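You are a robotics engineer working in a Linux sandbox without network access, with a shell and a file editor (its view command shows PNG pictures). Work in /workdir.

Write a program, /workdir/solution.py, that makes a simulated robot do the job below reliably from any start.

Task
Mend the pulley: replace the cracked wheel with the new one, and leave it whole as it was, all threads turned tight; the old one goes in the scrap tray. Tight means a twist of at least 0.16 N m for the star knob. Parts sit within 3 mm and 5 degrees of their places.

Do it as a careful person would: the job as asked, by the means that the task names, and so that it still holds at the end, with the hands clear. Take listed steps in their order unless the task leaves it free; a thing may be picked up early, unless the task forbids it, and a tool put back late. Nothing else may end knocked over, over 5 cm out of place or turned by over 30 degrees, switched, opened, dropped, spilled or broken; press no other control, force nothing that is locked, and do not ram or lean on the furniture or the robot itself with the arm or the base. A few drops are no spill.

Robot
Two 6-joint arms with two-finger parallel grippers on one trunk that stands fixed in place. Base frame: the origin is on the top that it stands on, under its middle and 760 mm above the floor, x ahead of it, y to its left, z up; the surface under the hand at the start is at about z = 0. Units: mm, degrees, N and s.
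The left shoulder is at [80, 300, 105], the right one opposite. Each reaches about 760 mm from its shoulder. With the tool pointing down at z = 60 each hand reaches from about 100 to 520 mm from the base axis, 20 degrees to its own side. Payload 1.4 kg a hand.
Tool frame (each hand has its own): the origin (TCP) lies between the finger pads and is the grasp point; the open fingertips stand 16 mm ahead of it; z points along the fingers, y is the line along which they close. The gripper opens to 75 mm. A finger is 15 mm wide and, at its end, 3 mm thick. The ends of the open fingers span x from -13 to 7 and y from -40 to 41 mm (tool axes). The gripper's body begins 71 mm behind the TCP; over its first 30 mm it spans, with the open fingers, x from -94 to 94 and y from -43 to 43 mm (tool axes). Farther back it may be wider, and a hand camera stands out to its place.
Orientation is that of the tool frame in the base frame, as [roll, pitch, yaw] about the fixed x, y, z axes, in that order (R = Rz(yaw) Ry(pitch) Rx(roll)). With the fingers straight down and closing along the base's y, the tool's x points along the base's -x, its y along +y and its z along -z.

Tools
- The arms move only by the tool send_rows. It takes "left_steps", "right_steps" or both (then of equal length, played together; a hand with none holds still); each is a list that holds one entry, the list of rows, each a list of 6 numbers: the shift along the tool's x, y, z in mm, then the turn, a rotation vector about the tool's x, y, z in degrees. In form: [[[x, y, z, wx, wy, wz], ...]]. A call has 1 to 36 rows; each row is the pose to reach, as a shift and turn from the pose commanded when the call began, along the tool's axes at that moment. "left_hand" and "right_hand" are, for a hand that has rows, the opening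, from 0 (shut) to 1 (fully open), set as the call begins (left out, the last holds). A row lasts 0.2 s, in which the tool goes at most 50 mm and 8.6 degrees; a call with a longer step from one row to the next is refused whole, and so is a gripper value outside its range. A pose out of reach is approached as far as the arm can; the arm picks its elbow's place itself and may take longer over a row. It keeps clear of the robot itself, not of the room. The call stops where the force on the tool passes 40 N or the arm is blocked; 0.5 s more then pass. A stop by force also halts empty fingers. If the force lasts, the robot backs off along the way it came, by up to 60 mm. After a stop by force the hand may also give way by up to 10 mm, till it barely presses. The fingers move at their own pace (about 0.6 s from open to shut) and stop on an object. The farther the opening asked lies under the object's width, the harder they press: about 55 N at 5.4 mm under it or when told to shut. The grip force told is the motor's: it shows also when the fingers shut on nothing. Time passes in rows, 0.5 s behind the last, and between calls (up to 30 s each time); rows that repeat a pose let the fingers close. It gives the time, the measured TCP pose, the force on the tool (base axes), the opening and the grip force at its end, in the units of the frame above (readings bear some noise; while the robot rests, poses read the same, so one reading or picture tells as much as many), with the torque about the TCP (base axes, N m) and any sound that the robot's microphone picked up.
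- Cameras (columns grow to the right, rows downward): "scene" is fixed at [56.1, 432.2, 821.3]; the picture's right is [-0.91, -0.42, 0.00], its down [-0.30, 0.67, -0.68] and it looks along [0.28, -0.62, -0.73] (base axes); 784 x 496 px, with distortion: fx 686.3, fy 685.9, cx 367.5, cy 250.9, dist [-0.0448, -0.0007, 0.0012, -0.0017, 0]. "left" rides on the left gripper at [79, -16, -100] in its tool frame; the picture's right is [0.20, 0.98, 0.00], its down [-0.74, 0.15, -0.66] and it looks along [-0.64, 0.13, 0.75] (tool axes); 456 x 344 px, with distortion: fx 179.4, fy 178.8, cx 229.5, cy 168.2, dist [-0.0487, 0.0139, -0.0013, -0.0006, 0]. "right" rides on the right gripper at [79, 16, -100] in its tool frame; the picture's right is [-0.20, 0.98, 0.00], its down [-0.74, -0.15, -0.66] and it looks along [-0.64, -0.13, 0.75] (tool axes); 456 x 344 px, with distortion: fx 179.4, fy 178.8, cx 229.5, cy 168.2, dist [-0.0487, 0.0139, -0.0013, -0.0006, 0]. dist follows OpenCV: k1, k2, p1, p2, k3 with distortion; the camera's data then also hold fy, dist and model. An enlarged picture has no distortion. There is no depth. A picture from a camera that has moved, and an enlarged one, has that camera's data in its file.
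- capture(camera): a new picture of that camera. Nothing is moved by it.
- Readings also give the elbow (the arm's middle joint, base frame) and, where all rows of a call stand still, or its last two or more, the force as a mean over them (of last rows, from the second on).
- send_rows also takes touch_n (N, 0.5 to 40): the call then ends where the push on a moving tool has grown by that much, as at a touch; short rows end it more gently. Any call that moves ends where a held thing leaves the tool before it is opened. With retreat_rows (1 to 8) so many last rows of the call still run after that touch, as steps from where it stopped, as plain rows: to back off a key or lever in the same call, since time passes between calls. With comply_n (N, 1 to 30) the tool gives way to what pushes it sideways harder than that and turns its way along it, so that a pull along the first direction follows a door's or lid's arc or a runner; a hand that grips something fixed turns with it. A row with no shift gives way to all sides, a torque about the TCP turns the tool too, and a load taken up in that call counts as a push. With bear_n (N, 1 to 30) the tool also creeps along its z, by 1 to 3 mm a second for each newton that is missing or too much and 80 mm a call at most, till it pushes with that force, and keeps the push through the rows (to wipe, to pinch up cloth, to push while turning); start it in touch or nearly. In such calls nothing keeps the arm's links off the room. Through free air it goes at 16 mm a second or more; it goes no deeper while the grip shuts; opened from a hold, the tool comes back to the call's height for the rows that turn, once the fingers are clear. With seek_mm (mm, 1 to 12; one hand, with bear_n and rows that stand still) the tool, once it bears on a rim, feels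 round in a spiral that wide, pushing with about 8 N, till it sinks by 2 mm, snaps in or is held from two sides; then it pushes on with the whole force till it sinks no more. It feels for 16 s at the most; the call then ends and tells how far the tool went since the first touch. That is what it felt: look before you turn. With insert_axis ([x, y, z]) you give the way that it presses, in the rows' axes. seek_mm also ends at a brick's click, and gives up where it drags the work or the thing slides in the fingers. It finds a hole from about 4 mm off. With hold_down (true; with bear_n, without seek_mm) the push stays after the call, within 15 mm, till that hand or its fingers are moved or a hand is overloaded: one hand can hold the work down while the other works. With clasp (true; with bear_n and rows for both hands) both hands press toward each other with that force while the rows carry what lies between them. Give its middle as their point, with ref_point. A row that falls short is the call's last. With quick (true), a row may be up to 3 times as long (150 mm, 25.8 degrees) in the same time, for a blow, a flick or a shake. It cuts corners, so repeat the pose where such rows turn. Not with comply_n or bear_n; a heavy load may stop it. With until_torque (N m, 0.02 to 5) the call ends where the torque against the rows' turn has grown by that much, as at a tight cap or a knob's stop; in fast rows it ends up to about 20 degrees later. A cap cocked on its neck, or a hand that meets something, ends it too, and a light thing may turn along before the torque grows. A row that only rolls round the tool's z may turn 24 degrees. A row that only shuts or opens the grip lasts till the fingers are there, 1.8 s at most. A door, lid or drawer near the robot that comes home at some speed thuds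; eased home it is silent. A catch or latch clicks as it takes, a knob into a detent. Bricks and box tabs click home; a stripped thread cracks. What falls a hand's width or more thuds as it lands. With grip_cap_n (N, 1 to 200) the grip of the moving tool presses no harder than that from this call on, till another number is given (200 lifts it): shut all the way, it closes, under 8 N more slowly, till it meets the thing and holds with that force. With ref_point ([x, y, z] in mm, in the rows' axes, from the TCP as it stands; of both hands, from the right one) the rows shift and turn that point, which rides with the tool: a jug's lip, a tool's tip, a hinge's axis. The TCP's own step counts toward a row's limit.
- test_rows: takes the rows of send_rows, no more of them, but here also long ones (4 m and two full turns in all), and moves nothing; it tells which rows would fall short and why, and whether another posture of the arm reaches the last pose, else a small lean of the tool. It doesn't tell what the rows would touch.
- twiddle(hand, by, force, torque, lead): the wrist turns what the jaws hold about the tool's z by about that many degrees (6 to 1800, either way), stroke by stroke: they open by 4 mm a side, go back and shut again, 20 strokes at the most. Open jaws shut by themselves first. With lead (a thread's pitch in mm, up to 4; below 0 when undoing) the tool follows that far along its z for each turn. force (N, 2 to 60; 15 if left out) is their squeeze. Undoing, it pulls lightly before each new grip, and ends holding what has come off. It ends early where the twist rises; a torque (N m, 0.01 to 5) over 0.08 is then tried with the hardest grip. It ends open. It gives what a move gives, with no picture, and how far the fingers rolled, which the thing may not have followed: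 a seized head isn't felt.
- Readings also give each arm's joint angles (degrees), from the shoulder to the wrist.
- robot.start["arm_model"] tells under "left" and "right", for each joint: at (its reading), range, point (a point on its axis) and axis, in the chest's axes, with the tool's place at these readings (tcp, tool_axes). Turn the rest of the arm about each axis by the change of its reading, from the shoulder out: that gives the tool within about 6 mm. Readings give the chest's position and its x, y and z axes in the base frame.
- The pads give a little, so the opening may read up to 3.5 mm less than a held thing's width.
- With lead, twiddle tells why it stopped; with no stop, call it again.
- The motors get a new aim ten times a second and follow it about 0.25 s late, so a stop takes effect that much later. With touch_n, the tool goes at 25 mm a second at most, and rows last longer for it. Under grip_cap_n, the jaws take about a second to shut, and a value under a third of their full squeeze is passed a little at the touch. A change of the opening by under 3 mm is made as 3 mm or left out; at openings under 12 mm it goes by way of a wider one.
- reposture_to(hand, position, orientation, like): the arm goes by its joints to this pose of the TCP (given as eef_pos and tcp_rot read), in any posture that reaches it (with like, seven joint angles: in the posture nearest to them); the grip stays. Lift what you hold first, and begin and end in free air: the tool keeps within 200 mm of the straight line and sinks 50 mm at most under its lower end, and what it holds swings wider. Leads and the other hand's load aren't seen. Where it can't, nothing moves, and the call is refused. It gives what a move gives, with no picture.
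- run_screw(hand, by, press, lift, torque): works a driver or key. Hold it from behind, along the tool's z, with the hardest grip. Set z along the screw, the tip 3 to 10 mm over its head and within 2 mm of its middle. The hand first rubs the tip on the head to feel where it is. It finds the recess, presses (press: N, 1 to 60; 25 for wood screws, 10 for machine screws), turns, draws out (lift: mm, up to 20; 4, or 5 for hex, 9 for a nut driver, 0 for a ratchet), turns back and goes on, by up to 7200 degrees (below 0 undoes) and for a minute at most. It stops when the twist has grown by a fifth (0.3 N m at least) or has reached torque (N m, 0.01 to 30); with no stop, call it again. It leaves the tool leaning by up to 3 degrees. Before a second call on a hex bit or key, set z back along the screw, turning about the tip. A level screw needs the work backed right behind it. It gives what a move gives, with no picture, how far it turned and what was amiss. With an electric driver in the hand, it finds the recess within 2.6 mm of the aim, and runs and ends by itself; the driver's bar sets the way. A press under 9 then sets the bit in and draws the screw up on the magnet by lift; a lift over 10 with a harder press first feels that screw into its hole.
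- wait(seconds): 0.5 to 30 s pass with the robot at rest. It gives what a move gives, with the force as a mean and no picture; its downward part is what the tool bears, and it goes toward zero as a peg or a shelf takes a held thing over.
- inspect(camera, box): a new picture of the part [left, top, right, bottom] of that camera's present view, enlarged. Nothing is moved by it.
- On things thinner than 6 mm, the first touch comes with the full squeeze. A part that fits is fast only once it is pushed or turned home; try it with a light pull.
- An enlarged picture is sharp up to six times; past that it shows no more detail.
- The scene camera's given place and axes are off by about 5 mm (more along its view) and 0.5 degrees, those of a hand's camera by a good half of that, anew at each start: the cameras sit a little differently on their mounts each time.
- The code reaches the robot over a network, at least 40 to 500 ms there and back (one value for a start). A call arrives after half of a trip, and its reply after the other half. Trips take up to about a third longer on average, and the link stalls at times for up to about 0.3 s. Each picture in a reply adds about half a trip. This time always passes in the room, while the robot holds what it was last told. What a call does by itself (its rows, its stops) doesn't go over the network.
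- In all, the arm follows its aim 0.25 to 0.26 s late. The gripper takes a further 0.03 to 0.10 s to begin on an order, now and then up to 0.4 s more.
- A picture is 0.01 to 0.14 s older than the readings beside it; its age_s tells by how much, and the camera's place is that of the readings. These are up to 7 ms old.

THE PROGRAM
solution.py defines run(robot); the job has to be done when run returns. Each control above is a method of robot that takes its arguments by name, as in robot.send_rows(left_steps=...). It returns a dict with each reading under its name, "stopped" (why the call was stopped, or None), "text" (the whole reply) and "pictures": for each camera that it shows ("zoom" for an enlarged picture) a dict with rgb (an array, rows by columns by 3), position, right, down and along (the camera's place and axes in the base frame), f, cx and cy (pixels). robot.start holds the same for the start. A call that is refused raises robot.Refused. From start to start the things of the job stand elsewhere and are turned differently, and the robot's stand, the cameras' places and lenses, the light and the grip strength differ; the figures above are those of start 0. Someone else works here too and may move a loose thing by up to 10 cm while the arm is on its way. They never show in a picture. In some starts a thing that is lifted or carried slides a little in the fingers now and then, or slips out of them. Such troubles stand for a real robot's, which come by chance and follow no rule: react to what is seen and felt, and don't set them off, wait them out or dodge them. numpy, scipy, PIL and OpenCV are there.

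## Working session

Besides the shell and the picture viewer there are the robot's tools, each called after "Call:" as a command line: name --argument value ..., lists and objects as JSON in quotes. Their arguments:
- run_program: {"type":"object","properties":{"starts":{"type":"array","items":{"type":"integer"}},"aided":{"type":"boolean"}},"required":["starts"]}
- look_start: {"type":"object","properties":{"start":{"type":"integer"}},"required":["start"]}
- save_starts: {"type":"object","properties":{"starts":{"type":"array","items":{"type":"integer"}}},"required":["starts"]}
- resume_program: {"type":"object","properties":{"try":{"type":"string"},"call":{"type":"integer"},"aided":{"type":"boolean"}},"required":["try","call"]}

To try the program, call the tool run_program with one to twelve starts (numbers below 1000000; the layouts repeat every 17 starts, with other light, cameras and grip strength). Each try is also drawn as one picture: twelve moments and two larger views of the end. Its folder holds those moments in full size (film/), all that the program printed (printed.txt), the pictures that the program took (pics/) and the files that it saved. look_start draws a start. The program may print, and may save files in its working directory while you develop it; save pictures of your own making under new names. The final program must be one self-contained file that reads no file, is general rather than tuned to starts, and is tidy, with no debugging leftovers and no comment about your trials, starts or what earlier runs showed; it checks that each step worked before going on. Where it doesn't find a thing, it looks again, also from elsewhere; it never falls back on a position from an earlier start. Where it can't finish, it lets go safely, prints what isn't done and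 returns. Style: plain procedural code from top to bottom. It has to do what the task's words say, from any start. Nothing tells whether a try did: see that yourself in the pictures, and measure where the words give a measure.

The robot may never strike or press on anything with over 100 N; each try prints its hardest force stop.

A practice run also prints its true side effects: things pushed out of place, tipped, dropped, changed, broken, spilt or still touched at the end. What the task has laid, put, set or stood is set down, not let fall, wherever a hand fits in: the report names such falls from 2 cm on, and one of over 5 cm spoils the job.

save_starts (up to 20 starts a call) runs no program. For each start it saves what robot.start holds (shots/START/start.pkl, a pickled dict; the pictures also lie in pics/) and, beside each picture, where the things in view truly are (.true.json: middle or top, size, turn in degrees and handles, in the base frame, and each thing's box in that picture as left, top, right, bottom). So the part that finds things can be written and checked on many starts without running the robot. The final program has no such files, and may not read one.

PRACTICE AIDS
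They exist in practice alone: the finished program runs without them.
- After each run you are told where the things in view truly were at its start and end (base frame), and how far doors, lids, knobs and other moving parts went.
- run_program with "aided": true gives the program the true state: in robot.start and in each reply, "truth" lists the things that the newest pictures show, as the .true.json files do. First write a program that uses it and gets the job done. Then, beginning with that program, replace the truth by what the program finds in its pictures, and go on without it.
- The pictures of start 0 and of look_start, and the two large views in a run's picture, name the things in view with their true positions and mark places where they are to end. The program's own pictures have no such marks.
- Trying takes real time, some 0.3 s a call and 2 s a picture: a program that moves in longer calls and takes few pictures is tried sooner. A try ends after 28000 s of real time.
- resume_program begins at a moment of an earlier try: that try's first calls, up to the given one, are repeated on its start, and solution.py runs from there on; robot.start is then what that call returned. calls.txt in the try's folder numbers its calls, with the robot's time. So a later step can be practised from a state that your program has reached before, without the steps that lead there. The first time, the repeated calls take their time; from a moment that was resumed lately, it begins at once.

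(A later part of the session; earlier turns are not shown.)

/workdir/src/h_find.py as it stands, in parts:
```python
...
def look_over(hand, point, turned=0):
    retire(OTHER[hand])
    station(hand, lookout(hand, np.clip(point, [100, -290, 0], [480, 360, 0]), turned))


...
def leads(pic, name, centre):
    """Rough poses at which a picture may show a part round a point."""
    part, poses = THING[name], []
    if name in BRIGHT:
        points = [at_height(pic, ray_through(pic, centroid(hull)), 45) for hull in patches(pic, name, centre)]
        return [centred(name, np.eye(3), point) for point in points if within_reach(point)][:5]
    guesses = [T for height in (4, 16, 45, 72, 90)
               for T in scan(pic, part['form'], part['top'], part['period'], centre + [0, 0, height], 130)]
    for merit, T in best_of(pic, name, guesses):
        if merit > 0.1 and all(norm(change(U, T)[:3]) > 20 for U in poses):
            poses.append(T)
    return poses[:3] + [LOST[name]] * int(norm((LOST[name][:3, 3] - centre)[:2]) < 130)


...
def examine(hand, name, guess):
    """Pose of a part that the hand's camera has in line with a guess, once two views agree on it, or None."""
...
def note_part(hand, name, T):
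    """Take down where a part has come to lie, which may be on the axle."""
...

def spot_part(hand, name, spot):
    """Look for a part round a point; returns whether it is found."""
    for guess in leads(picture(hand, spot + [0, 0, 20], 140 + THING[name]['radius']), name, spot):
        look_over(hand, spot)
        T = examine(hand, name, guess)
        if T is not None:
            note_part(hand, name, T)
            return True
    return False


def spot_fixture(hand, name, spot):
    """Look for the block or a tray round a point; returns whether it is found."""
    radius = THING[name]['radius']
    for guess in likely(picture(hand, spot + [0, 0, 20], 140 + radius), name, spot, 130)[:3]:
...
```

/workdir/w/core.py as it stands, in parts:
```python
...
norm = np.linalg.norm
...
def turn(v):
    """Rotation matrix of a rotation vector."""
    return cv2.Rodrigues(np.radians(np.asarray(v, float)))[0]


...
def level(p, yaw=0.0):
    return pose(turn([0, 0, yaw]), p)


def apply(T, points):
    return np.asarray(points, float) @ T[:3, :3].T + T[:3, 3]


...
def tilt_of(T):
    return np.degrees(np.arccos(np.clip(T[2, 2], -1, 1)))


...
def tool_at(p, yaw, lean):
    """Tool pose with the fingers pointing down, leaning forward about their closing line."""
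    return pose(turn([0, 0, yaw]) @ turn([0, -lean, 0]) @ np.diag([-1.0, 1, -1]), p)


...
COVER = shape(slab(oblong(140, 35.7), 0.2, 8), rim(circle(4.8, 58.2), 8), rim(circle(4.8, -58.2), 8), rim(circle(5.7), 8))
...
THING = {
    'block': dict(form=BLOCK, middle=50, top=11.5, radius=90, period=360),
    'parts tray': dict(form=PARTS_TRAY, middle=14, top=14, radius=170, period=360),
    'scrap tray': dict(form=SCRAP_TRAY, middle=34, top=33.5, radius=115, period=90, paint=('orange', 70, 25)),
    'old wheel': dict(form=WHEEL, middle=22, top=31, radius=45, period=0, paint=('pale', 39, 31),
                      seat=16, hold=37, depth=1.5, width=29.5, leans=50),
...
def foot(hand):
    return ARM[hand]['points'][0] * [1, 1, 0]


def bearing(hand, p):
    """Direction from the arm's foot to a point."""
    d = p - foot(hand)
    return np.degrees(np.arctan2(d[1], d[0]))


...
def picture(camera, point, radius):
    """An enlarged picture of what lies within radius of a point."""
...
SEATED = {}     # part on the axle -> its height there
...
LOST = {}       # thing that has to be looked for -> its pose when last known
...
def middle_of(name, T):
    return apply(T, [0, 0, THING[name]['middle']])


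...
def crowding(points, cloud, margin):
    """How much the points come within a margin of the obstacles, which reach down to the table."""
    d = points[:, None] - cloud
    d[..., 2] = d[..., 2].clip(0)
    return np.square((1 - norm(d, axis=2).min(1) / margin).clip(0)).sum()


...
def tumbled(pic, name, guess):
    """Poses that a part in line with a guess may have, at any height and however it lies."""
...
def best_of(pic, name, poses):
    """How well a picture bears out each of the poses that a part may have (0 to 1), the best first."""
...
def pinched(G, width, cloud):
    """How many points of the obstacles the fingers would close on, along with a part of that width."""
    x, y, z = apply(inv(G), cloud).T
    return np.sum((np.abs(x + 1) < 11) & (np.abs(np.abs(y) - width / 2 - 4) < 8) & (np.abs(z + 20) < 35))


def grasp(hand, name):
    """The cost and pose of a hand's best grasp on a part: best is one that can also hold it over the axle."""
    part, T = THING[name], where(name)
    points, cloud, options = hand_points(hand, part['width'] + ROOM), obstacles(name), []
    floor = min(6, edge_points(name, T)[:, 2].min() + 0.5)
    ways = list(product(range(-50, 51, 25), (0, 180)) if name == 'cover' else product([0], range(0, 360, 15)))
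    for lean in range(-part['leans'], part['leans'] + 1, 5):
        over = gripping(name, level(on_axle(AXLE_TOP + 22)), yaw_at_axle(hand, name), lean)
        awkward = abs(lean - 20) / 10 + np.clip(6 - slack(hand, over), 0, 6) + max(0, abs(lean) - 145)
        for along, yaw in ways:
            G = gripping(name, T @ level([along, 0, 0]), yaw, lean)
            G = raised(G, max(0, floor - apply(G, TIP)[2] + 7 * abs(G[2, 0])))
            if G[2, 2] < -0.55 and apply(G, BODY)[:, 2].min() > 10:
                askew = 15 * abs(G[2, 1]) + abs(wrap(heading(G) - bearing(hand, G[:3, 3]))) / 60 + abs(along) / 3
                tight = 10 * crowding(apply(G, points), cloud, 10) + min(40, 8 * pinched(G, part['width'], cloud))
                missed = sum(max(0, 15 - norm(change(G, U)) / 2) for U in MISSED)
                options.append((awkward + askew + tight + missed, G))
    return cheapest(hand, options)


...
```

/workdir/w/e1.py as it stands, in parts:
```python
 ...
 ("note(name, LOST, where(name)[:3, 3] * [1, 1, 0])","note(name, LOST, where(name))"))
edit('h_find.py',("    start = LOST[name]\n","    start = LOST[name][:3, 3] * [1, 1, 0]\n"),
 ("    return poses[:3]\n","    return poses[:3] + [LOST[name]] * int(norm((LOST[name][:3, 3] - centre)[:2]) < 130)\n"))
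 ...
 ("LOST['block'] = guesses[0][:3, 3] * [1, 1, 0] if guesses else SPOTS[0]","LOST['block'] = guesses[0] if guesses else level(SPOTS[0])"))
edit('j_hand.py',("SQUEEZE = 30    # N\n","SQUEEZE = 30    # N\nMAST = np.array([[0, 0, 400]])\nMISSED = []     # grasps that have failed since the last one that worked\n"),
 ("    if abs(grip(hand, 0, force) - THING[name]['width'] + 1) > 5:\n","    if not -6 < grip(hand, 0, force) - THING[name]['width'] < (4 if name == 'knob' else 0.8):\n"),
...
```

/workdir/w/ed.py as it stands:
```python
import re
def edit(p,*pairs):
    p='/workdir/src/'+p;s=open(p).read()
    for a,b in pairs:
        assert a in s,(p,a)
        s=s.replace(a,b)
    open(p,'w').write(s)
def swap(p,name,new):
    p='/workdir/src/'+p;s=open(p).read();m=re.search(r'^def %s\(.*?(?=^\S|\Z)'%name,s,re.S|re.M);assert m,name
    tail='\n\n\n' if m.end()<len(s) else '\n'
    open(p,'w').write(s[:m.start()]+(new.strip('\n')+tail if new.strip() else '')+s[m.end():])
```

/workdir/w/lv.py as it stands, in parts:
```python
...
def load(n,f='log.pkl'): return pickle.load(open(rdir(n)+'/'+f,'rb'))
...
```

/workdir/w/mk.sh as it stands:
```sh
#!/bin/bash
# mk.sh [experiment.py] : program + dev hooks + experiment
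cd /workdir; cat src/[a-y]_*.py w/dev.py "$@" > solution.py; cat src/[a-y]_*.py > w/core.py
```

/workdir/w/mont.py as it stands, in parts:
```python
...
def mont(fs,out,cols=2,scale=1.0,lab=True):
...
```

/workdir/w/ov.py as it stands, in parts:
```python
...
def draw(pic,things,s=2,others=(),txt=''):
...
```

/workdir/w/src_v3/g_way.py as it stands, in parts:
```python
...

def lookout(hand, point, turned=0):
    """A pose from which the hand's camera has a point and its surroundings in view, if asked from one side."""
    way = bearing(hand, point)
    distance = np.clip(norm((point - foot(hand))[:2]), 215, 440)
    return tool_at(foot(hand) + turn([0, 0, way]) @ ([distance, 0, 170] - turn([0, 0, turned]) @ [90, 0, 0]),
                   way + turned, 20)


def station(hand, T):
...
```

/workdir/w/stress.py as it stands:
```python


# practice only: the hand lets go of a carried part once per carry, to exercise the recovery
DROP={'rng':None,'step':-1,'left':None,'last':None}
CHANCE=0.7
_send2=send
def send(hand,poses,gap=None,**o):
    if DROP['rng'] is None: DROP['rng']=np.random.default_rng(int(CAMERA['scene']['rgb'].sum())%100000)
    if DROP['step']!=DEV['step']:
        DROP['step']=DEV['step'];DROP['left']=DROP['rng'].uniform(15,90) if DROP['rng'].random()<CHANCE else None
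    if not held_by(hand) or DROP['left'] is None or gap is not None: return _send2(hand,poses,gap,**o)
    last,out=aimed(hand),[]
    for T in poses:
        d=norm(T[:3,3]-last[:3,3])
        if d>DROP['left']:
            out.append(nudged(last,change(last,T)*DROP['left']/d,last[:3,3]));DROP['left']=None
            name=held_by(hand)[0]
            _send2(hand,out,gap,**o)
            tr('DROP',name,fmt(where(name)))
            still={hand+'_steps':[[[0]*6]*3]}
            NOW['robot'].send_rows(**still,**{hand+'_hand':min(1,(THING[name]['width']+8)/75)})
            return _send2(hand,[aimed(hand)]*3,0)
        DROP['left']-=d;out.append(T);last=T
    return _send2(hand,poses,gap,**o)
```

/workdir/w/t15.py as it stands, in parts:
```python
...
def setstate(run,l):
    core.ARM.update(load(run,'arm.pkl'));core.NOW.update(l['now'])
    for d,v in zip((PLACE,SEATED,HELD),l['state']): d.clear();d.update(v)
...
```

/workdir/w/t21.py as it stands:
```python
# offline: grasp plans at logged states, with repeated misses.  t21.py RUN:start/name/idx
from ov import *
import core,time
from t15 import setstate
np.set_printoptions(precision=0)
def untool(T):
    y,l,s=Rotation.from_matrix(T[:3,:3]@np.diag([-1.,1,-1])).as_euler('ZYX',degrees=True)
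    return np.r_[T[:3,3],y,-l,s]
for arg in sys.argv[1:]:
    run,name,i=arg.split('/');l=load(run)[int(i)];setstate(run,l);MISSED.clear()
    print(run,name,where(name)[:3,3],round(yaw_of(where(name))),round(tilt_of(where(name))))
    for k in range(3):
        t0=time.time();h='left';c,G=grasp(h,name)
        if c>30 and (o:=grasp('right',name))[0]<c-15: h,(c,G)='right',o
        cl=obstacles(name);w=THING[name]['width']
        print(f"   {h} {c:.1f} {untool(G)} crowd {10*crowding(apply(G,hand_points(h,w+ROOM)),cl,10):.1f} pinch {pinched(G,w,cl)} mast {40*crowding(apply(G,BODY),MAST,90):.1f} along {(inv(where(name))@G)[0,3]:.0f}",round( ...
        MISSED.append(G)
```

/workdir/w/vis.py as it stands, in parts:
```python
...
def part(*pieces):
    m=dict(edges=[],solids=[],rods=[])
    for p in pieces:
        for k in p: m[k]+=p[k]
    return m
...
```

```bash
cd /workdir/w; python3 - <<'E'
from ed import *
edit('j_hand.py',("& (np.abs(z + 20) < 35))","& (np.abs(z + 12) < 40))"),
("                tight = 10 * crowding(apply(G, points), cloud, 10) + min(40, 8 * pinched(G, part['width'], cloud))\n",
 "                tight = 10 * crowding(apply(G, points), cloud, 10)\n                tight += min(25, 5 * pinched(G, part['width'], cloud)) * (name not in SEATED)\n"))
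E
./mk.sh; python3 t21.py 017:119/spacer/53 017:122/spacer/82 017:121/cover/59; python3 - <<'E'
from ov import *
import core,time
from t15 import setstate
np.set_printoptions(precision=1)
run='017:126';L=load(run);ims=[]
g=level([165.8,-3.3,101.6],-87)
for i in (42,45,48,49,52,53):
    l=L[i];setstate(run,l);pic=l['pic'];t0=time.time()
    r=best_of(pic,'cover',[g]+tumbled(pic,'cover',g))
    print(i,[(round(q,2),middle_of('cover',T),round(tilt_of(T))) for q,T in r[:2]],round(time.time()-t0,1))
    ims.append(draw(pic,[(COVER,T) for q,T in r[:1]],2))
mont(ims,'/workdir/w/a.png',3,0.6)
E
```

```text
017:119 spacer [365.  33.   6.] -3 1
   left 7.2 [365.  38.  24. -93.  29.   1.] crowd 5.2 pinch 0 mast 0.0 along 0 3.2
   left 14.3 [ 366.   35.   25. -108.   14.    0.] crowd 8.4 pinch 0 mast 0.0 along 1 3.3
   left 20.8 [365.  30.  25. -93.  -6.   0.] crowd 9.1 pinch 0 mast 0.0 along -0 3.7
017:122 spacer [302. 148.   5.] 155 1
   left 8.6 [302. 147.  25.  80.  11.  -0.] crowd 5.7 pinch 0 mast 0.0 along -0 2.1
   left 11.1 [302. 149.  25. -85.  10.   0.] crowd 4.1 pinch 1 mast 0.0 along 1 1.9
   left 16.1 [301. 152.  24.  95. -15.  -0.] crowd 4.2 pinch 0 mast 0.0 along 2 1.6
017:121 cover [249.  49.   8.] 68 23
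   left 26.2 [ 255.   76.   20. -122.   24.   25.] crowd 10.4 pinch 0 mast 0.0 along 28 0.7
   left 30.3 [254.  75.  20.  68.  -1. -23.] crowd 9.0 pinch 0 mast 0.0 along 26 1.5
   left 34.0 [ 253.   70.   19. -104.  -18.   24.] crowd 8.8 pinch 0 mast 0.0 along 21 1.5
42 [(np.float64(0.89), array([166.2,  -2.2,  95.8]), 38), (np.float64(0.4), array([128.1,  -8.1, 118.7]), 26)] 1.9
45 [(np.float64(0.42), array([173.8,  15.9,  85.1]), 34), (np.float64(0.41), array([171.9,   4. ,  87.1]), 34)] 1.4
48 [(np.float64(0.27), array([199.9, -79.3,  37.6]), 29), (np.float64(0.21), array([166.3,   6.7,  88.8]), 32)] 1.9
49 [(np.float64(0.46), array([201.8, -80.6,  35.7]), 28), (np.float64(0.4), array([206.5, -88.2,  28.6]), 27)] 1.5
52 [(np.float64(0.46), array([ 215.9, -108.9,   13.2]), 24), (np.float64(0.37), array([198.6, -71.7,  41.8]), 28)] 1.5
53 [(np.float64(0.45), array([190.3, -49.8,  55.6]), 31), (np.float64(0.43), array([193.9, -56.1,  49.9]), 30)] 1.9
```

View /workdir/w/a.png

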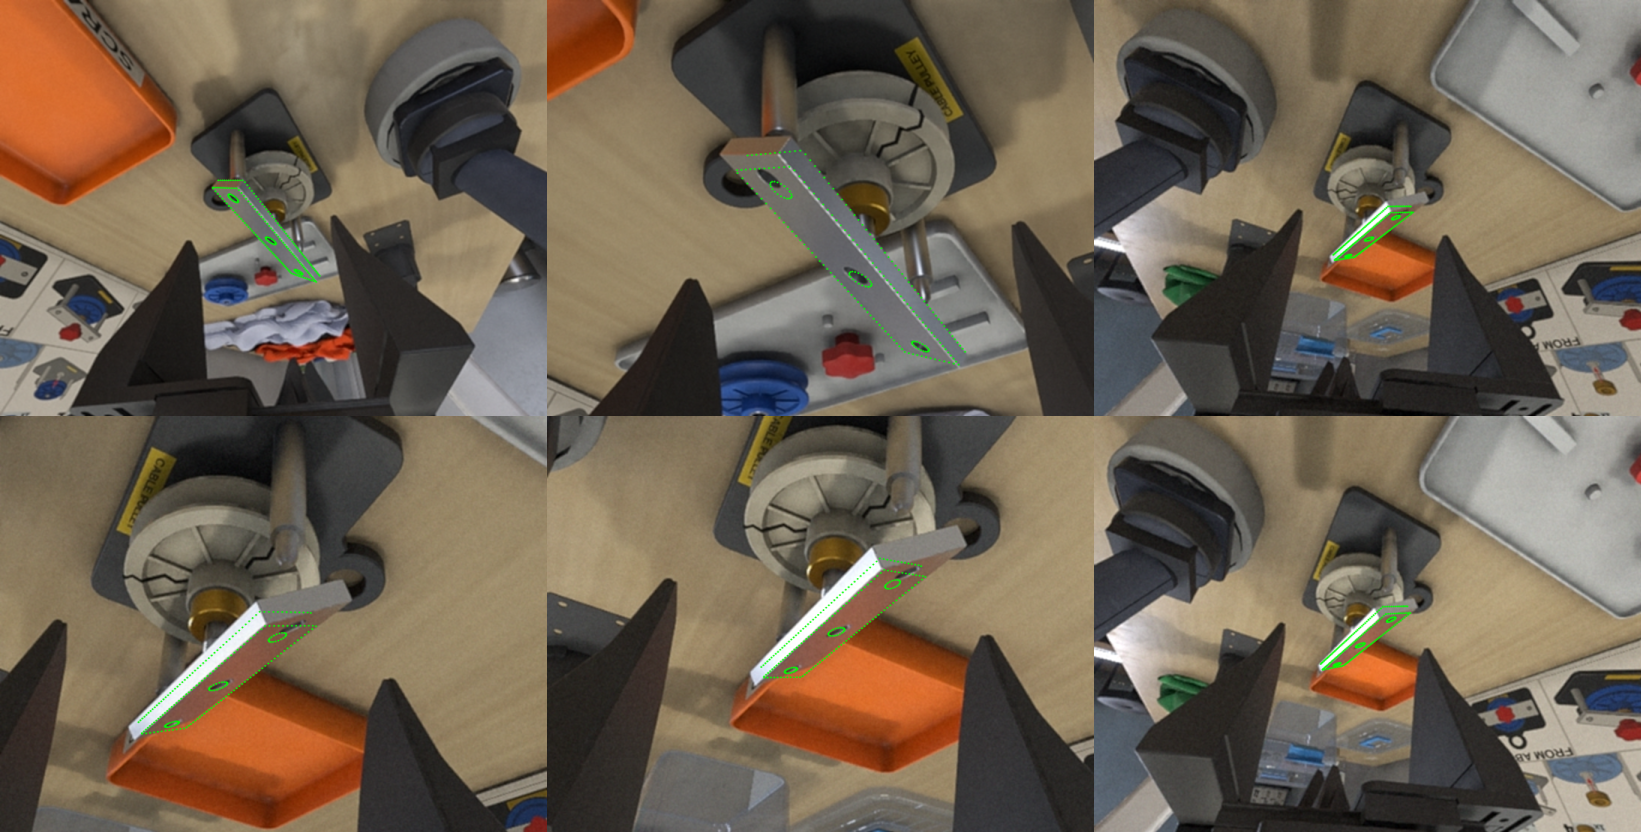

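```bash
cd /workdir/w; python3 - <<'E'
from ed import *
edit('h_find.py',("    return poses[:3] + [LOST[name]] * int(norm((LOST[name][:3, 3] - centre)[:2]) < 130)\n","    return poses[:3]\n"),
("np.clip(point, [100, -290, 0], [480, 360, 0])","np.clip(point, [100, -290, 0], [480, 360, 100])"))
swap('h_find.py','spot_part','''
def spot_part(hand, name, spot):
    """Look for a part round a point, and closely where it was last if that is near; returns whether it is found."""
    looks = [(spot, guess) for guess in leads(picture(hand, spot + [0, 0, 20], 140 + THING[name]['radius']), name, spot)]
    if norm((LOST[name][:3, 3] - spot)[:2]) < 100:
        looks.append((LOST[name][:3, 3], LOST[name]))
    for point, guess in looks:
        look_over(hand, point)
        T = examine(hand, name, guess)
        if T is not None:
            note_part(hand, name, T)
            return True
    return False
''')
swap('g_way.py','lookout','''
def lookout(hand, point, turned=0):
    """A pose from which the hand's camera has a point and its surroundings in view, if asked from one side."""
    way, back = bearing(hand, point), 90 - 0.8 * point[2]
    distance = np.clip(norm((point - foot(hand))[:2]), 125 + back, 350 + back)
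    return tool_at(foot(hand) + turn([0, 0, way]) @ ([distance, 0, 170] - turn([0, 0, turned]) @ [back, 0, 0]),
                   way + turned, 20)
''')
E
./mk.sh; grep -n "lookout(\|look_over(" ../src/*.py; python3 t14.py > t14.out; cut -c1-330 t14.out
```

```text
../src/g_way.py:65:def lookout(hand, point, turned=0):
../src/g_way.py:80:    station(hand, lookout(hand, foot(hand) + [290, 0, 0]))
../src/h_find.py:22:def look_over(hand, point, turned=0):
../src/h_find.py:24:    station(hand, lookout(hand, np.clip(point, [100, -290, 0], [480, 360, 100]), turned))
../src/h_find.py:167:            look_over(hand, middle_of(name, guess), turned)
../src/h_find.py:201:        look_over(hand, point)
../src/h_find.py:213:        look_over(hand, guess[:3, 3])
../src/h_find.py:226:        look_over(hand, spot)
../src/h_find.py:241:            travel(hand, next((T for T in poses if slack(hand, T) > 4), lookout(hand, on_axle(0))))
../src/y_job.py:45:        look_over('right', PLACE['scrap tray'][:3, 3])
0 (20, 60) | kno c0 y60 l20 s5[  0. -20.] | cov c1 y-33 l20 s19[   0. -100.] | spa c0 y-3 l20 s22[60. 20.] | old c0 y-3 l20 s17[ 0. -0.] | new c0 y-1 l20 s15 | spa c0 y5 l20 s23 | cov c1 y-64 l20 s20 | kno c0 y-28 l20 s19 27.3
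1 (20, 60) | kno c0 y60 l20 s5[  0. -20.] | cov c0 y-3 l20 s29[   0. -100.] | spa c0 y-4 l20 s22[60. 20.] | old c0 y4 l20 s17[-0.  0.] | new c0 y2 l20 s17 | spa c0 y5 l20 s29 | cov c1 y-60 l20 s29 | kno c0 y-29 l20 s26 25.2
2 (20, 60) | kno c0 y60 l20 s5[  0. -20.] | cov c1 y-61 l20 s15[   0. -100.] | spa c0 y-1 l20 s22[60. 20.] | old c0 y4 l20 s17[-0.  0.] | new c0 y0 l20 s17 | spa c0 y5 l20 s29 | cov c1 y-58 l20 s15 | kno c0 y-26 l20 s15 20.8
3 (20, 60) | kno c0 y60 l20 s5[  0. -20.] | cov c0 y-25 l20 s21[   0. -100.] | spa c0 y5 l20 s21[60. 20.] | old c0 y5 l20 s17[0. 0.] | new c0 y-3 l20 s17 | spa c0 y5 l20 s29 | cov c1 y-63 l20 s21 | kno c1 y-35 l20 s27 28.3
4 (25, 60) | kno c0 y60 l25 s5[  0. -20.] | cov c1 y-57 l20 s5[   0. -100.] | spa c0 y3 l20 s20[60. 20.] | old c0 y6 l20 s17[0. 0.] | new c0 y7 l20 s11 | spa c0 y5 l20 s20 | cov c1 y-50 l20 s5 | kno c0 y-22 l20 s5 22.9
5 (20, 60) | kno c0 y60 l20 s5[  0. -20.] | cov c1 y-69 l20 s15[   0. -100.] | spa c0 y6 l20 s21[60. 20.] | old c0 y-2 l20 s17[0. 0.] | new c0 y-4 l20 s17 | spa c0 y5 l20 s30 | cov c1 y-71 l20 s16 | kno c1 y-34 l20 s15 28.3
6 (20, 60) | kno c0 y60 l20 s5[ -0. -20.] | cov c1 y-58 l20 s19[  -0. -100.] | spa c0 y2 l20 s23[60. 20.] | old c0 y1 l20 s17[0. 0.] | new c0 y2 l20 s17 | spa c0 y5 l20 s30 | cov c1 y-57 l20 s20 | kno c0 y-23 l20 s19 23.9
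7 (20, 60) | kno c0 y60 l20 s5[ -0. -20.] | cov c0 y-16 l20 s22[   0. -100.] | spa c0 y-1 l20 s23[60. 20.] | old c0 y5 l20 s17[0. 0.] | new c0 y4 l20 s17 | spa c0 y5 l20 s30 | cov c1 y-53 l20 s23 | kno c0 y-26 l20 s28 24.6
8 (20, 60) | kno c0 y60 l20 s5[  0. -20.] | cov c1 y-50 l20 s17[  -0. -100.] | spa c0 y-4 l20 s23[60. 20.] | old c0 y7 l20 s17[0. 0.] | new c0 y-0 l20 s17 | spa c0 y5 l20 s26 | cov c1 y-57 l20 s17 | kno c0 y-29 l20 s17 25.7
9 (20, 60) | kno c0 y60 l20 s5[  0. -20.] | cov c1 y-32 l20 s20[   0. -100.] | spa c0 y-2 l20 s21[60. 20.] | old c0 y-2 l20 s17[0. 0.] | new c0 y6 l20 s17 | spa c0 y-5 l20 s30 | cov c1 y-81 l20 s21 | kno c1 y-42 l20 s27 23.2
10 (25, 60) | kno c0 y60 l25 s5[  0. -20.] | cov c1 y-45 l20 s11[   0. -100.] | spa c0 y-0 l20 s20[60. 20.] | old c0 y3 l20 s17[-0.  0.] | new c0 y7 l20 s11 | spa c0 y5 l20 s20 | cov c1 y-49 l20 s11 | kno c0 y-10 l20 s11 30.2
11 (20, 60) | kno c0 y60 l20 s5[  0. -20.] | cov c1 y-39 l20 s20[   0. -100.] | spa c0 y6 l20 s22[-60.  20.] | old c0 y5 l20 s17[0. 0.] | new c0 y0 l20 s17 | spa c0 y5 l20 s26 | cov c2 y-90 l20 s21 | kno c1 y-44 l20 s20 28.4
12 (25, 60) | kno c0 y60 l25 s5[  0. -20.] | cov c1 y-39 l20 s15[   0. -100.] | spa c0 y7 l20 s21[60. 20.] | old c0 y-5 l20 s17[-0.  0.] | new c0 y-5 l20 s12 | spa c0 y5 l20 s21 | cov c1 y-71 l20 s16 | kno c1 y-33 l20 s15 27.2
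13 (20, 60) | kno c0 y60 l20 s5[ -0. -20.] | cov c0 y-16 l20 s25[  -0. -100.] | spa c0 y-1 l20 s22[60. 20.] | old c0 y-5 l20 s17[-0.  0.] | new c0 y-7 l20 s17 | spa c0 y-5 l20 s29 | cov c1 y-76 l20 s25 | kno c1 y-41 l20 s27 22.6
14 (20, 60) | kno c0 y60 l20 s5[  0. -20.] | cov c0 y-30 l20 s18[   0. -100.] | spa c0 y0 l20 s17[60. 20.] | old c0 y6 l20 s17[0. 0.] | new c0 y6 l20 s17 | spa c0 y-5 l20 s30 | cov c1 y-77 l20 s18 | kno c1 y-40 l20 s27 28.7
15 (20, 60) | kno c0 y60 l20 s5[  0. -20.] | cov c1 y-57 l20 s18[   0. -100.] | spa c0 y3 l20 s20[-60.  20.] | old c0 y6 l20 s17[-0.  0.] | new c0 y3 l20 s17 | spa c0 y5 l20 s29 | cov c1 y-86 l20 s19 | kno c1 y-37 l20 s18 23.0
16 (20, 60) | kno c0 y60 l20 s5[  0. -20.] | cov c0 y-18 l20 s23[   0. -100.] | spa c0 y-3 l20 s29[-60.  20.] | old c0 y-0 l20 s17[0. 0.] | new c0 y-3 l20 s14 | spa c1 y-25 l20 s29 | cov c1 y-37 l20 s28 | kno c0 y-13 l20 s26 23.2
```

```bash
cd /workdir; w/mk.sh w/stress.py; cp -r src w/src_v4; python3 -c "import ast;ast.parse(open('solution.py').read())"
```

```text
(no output)
```

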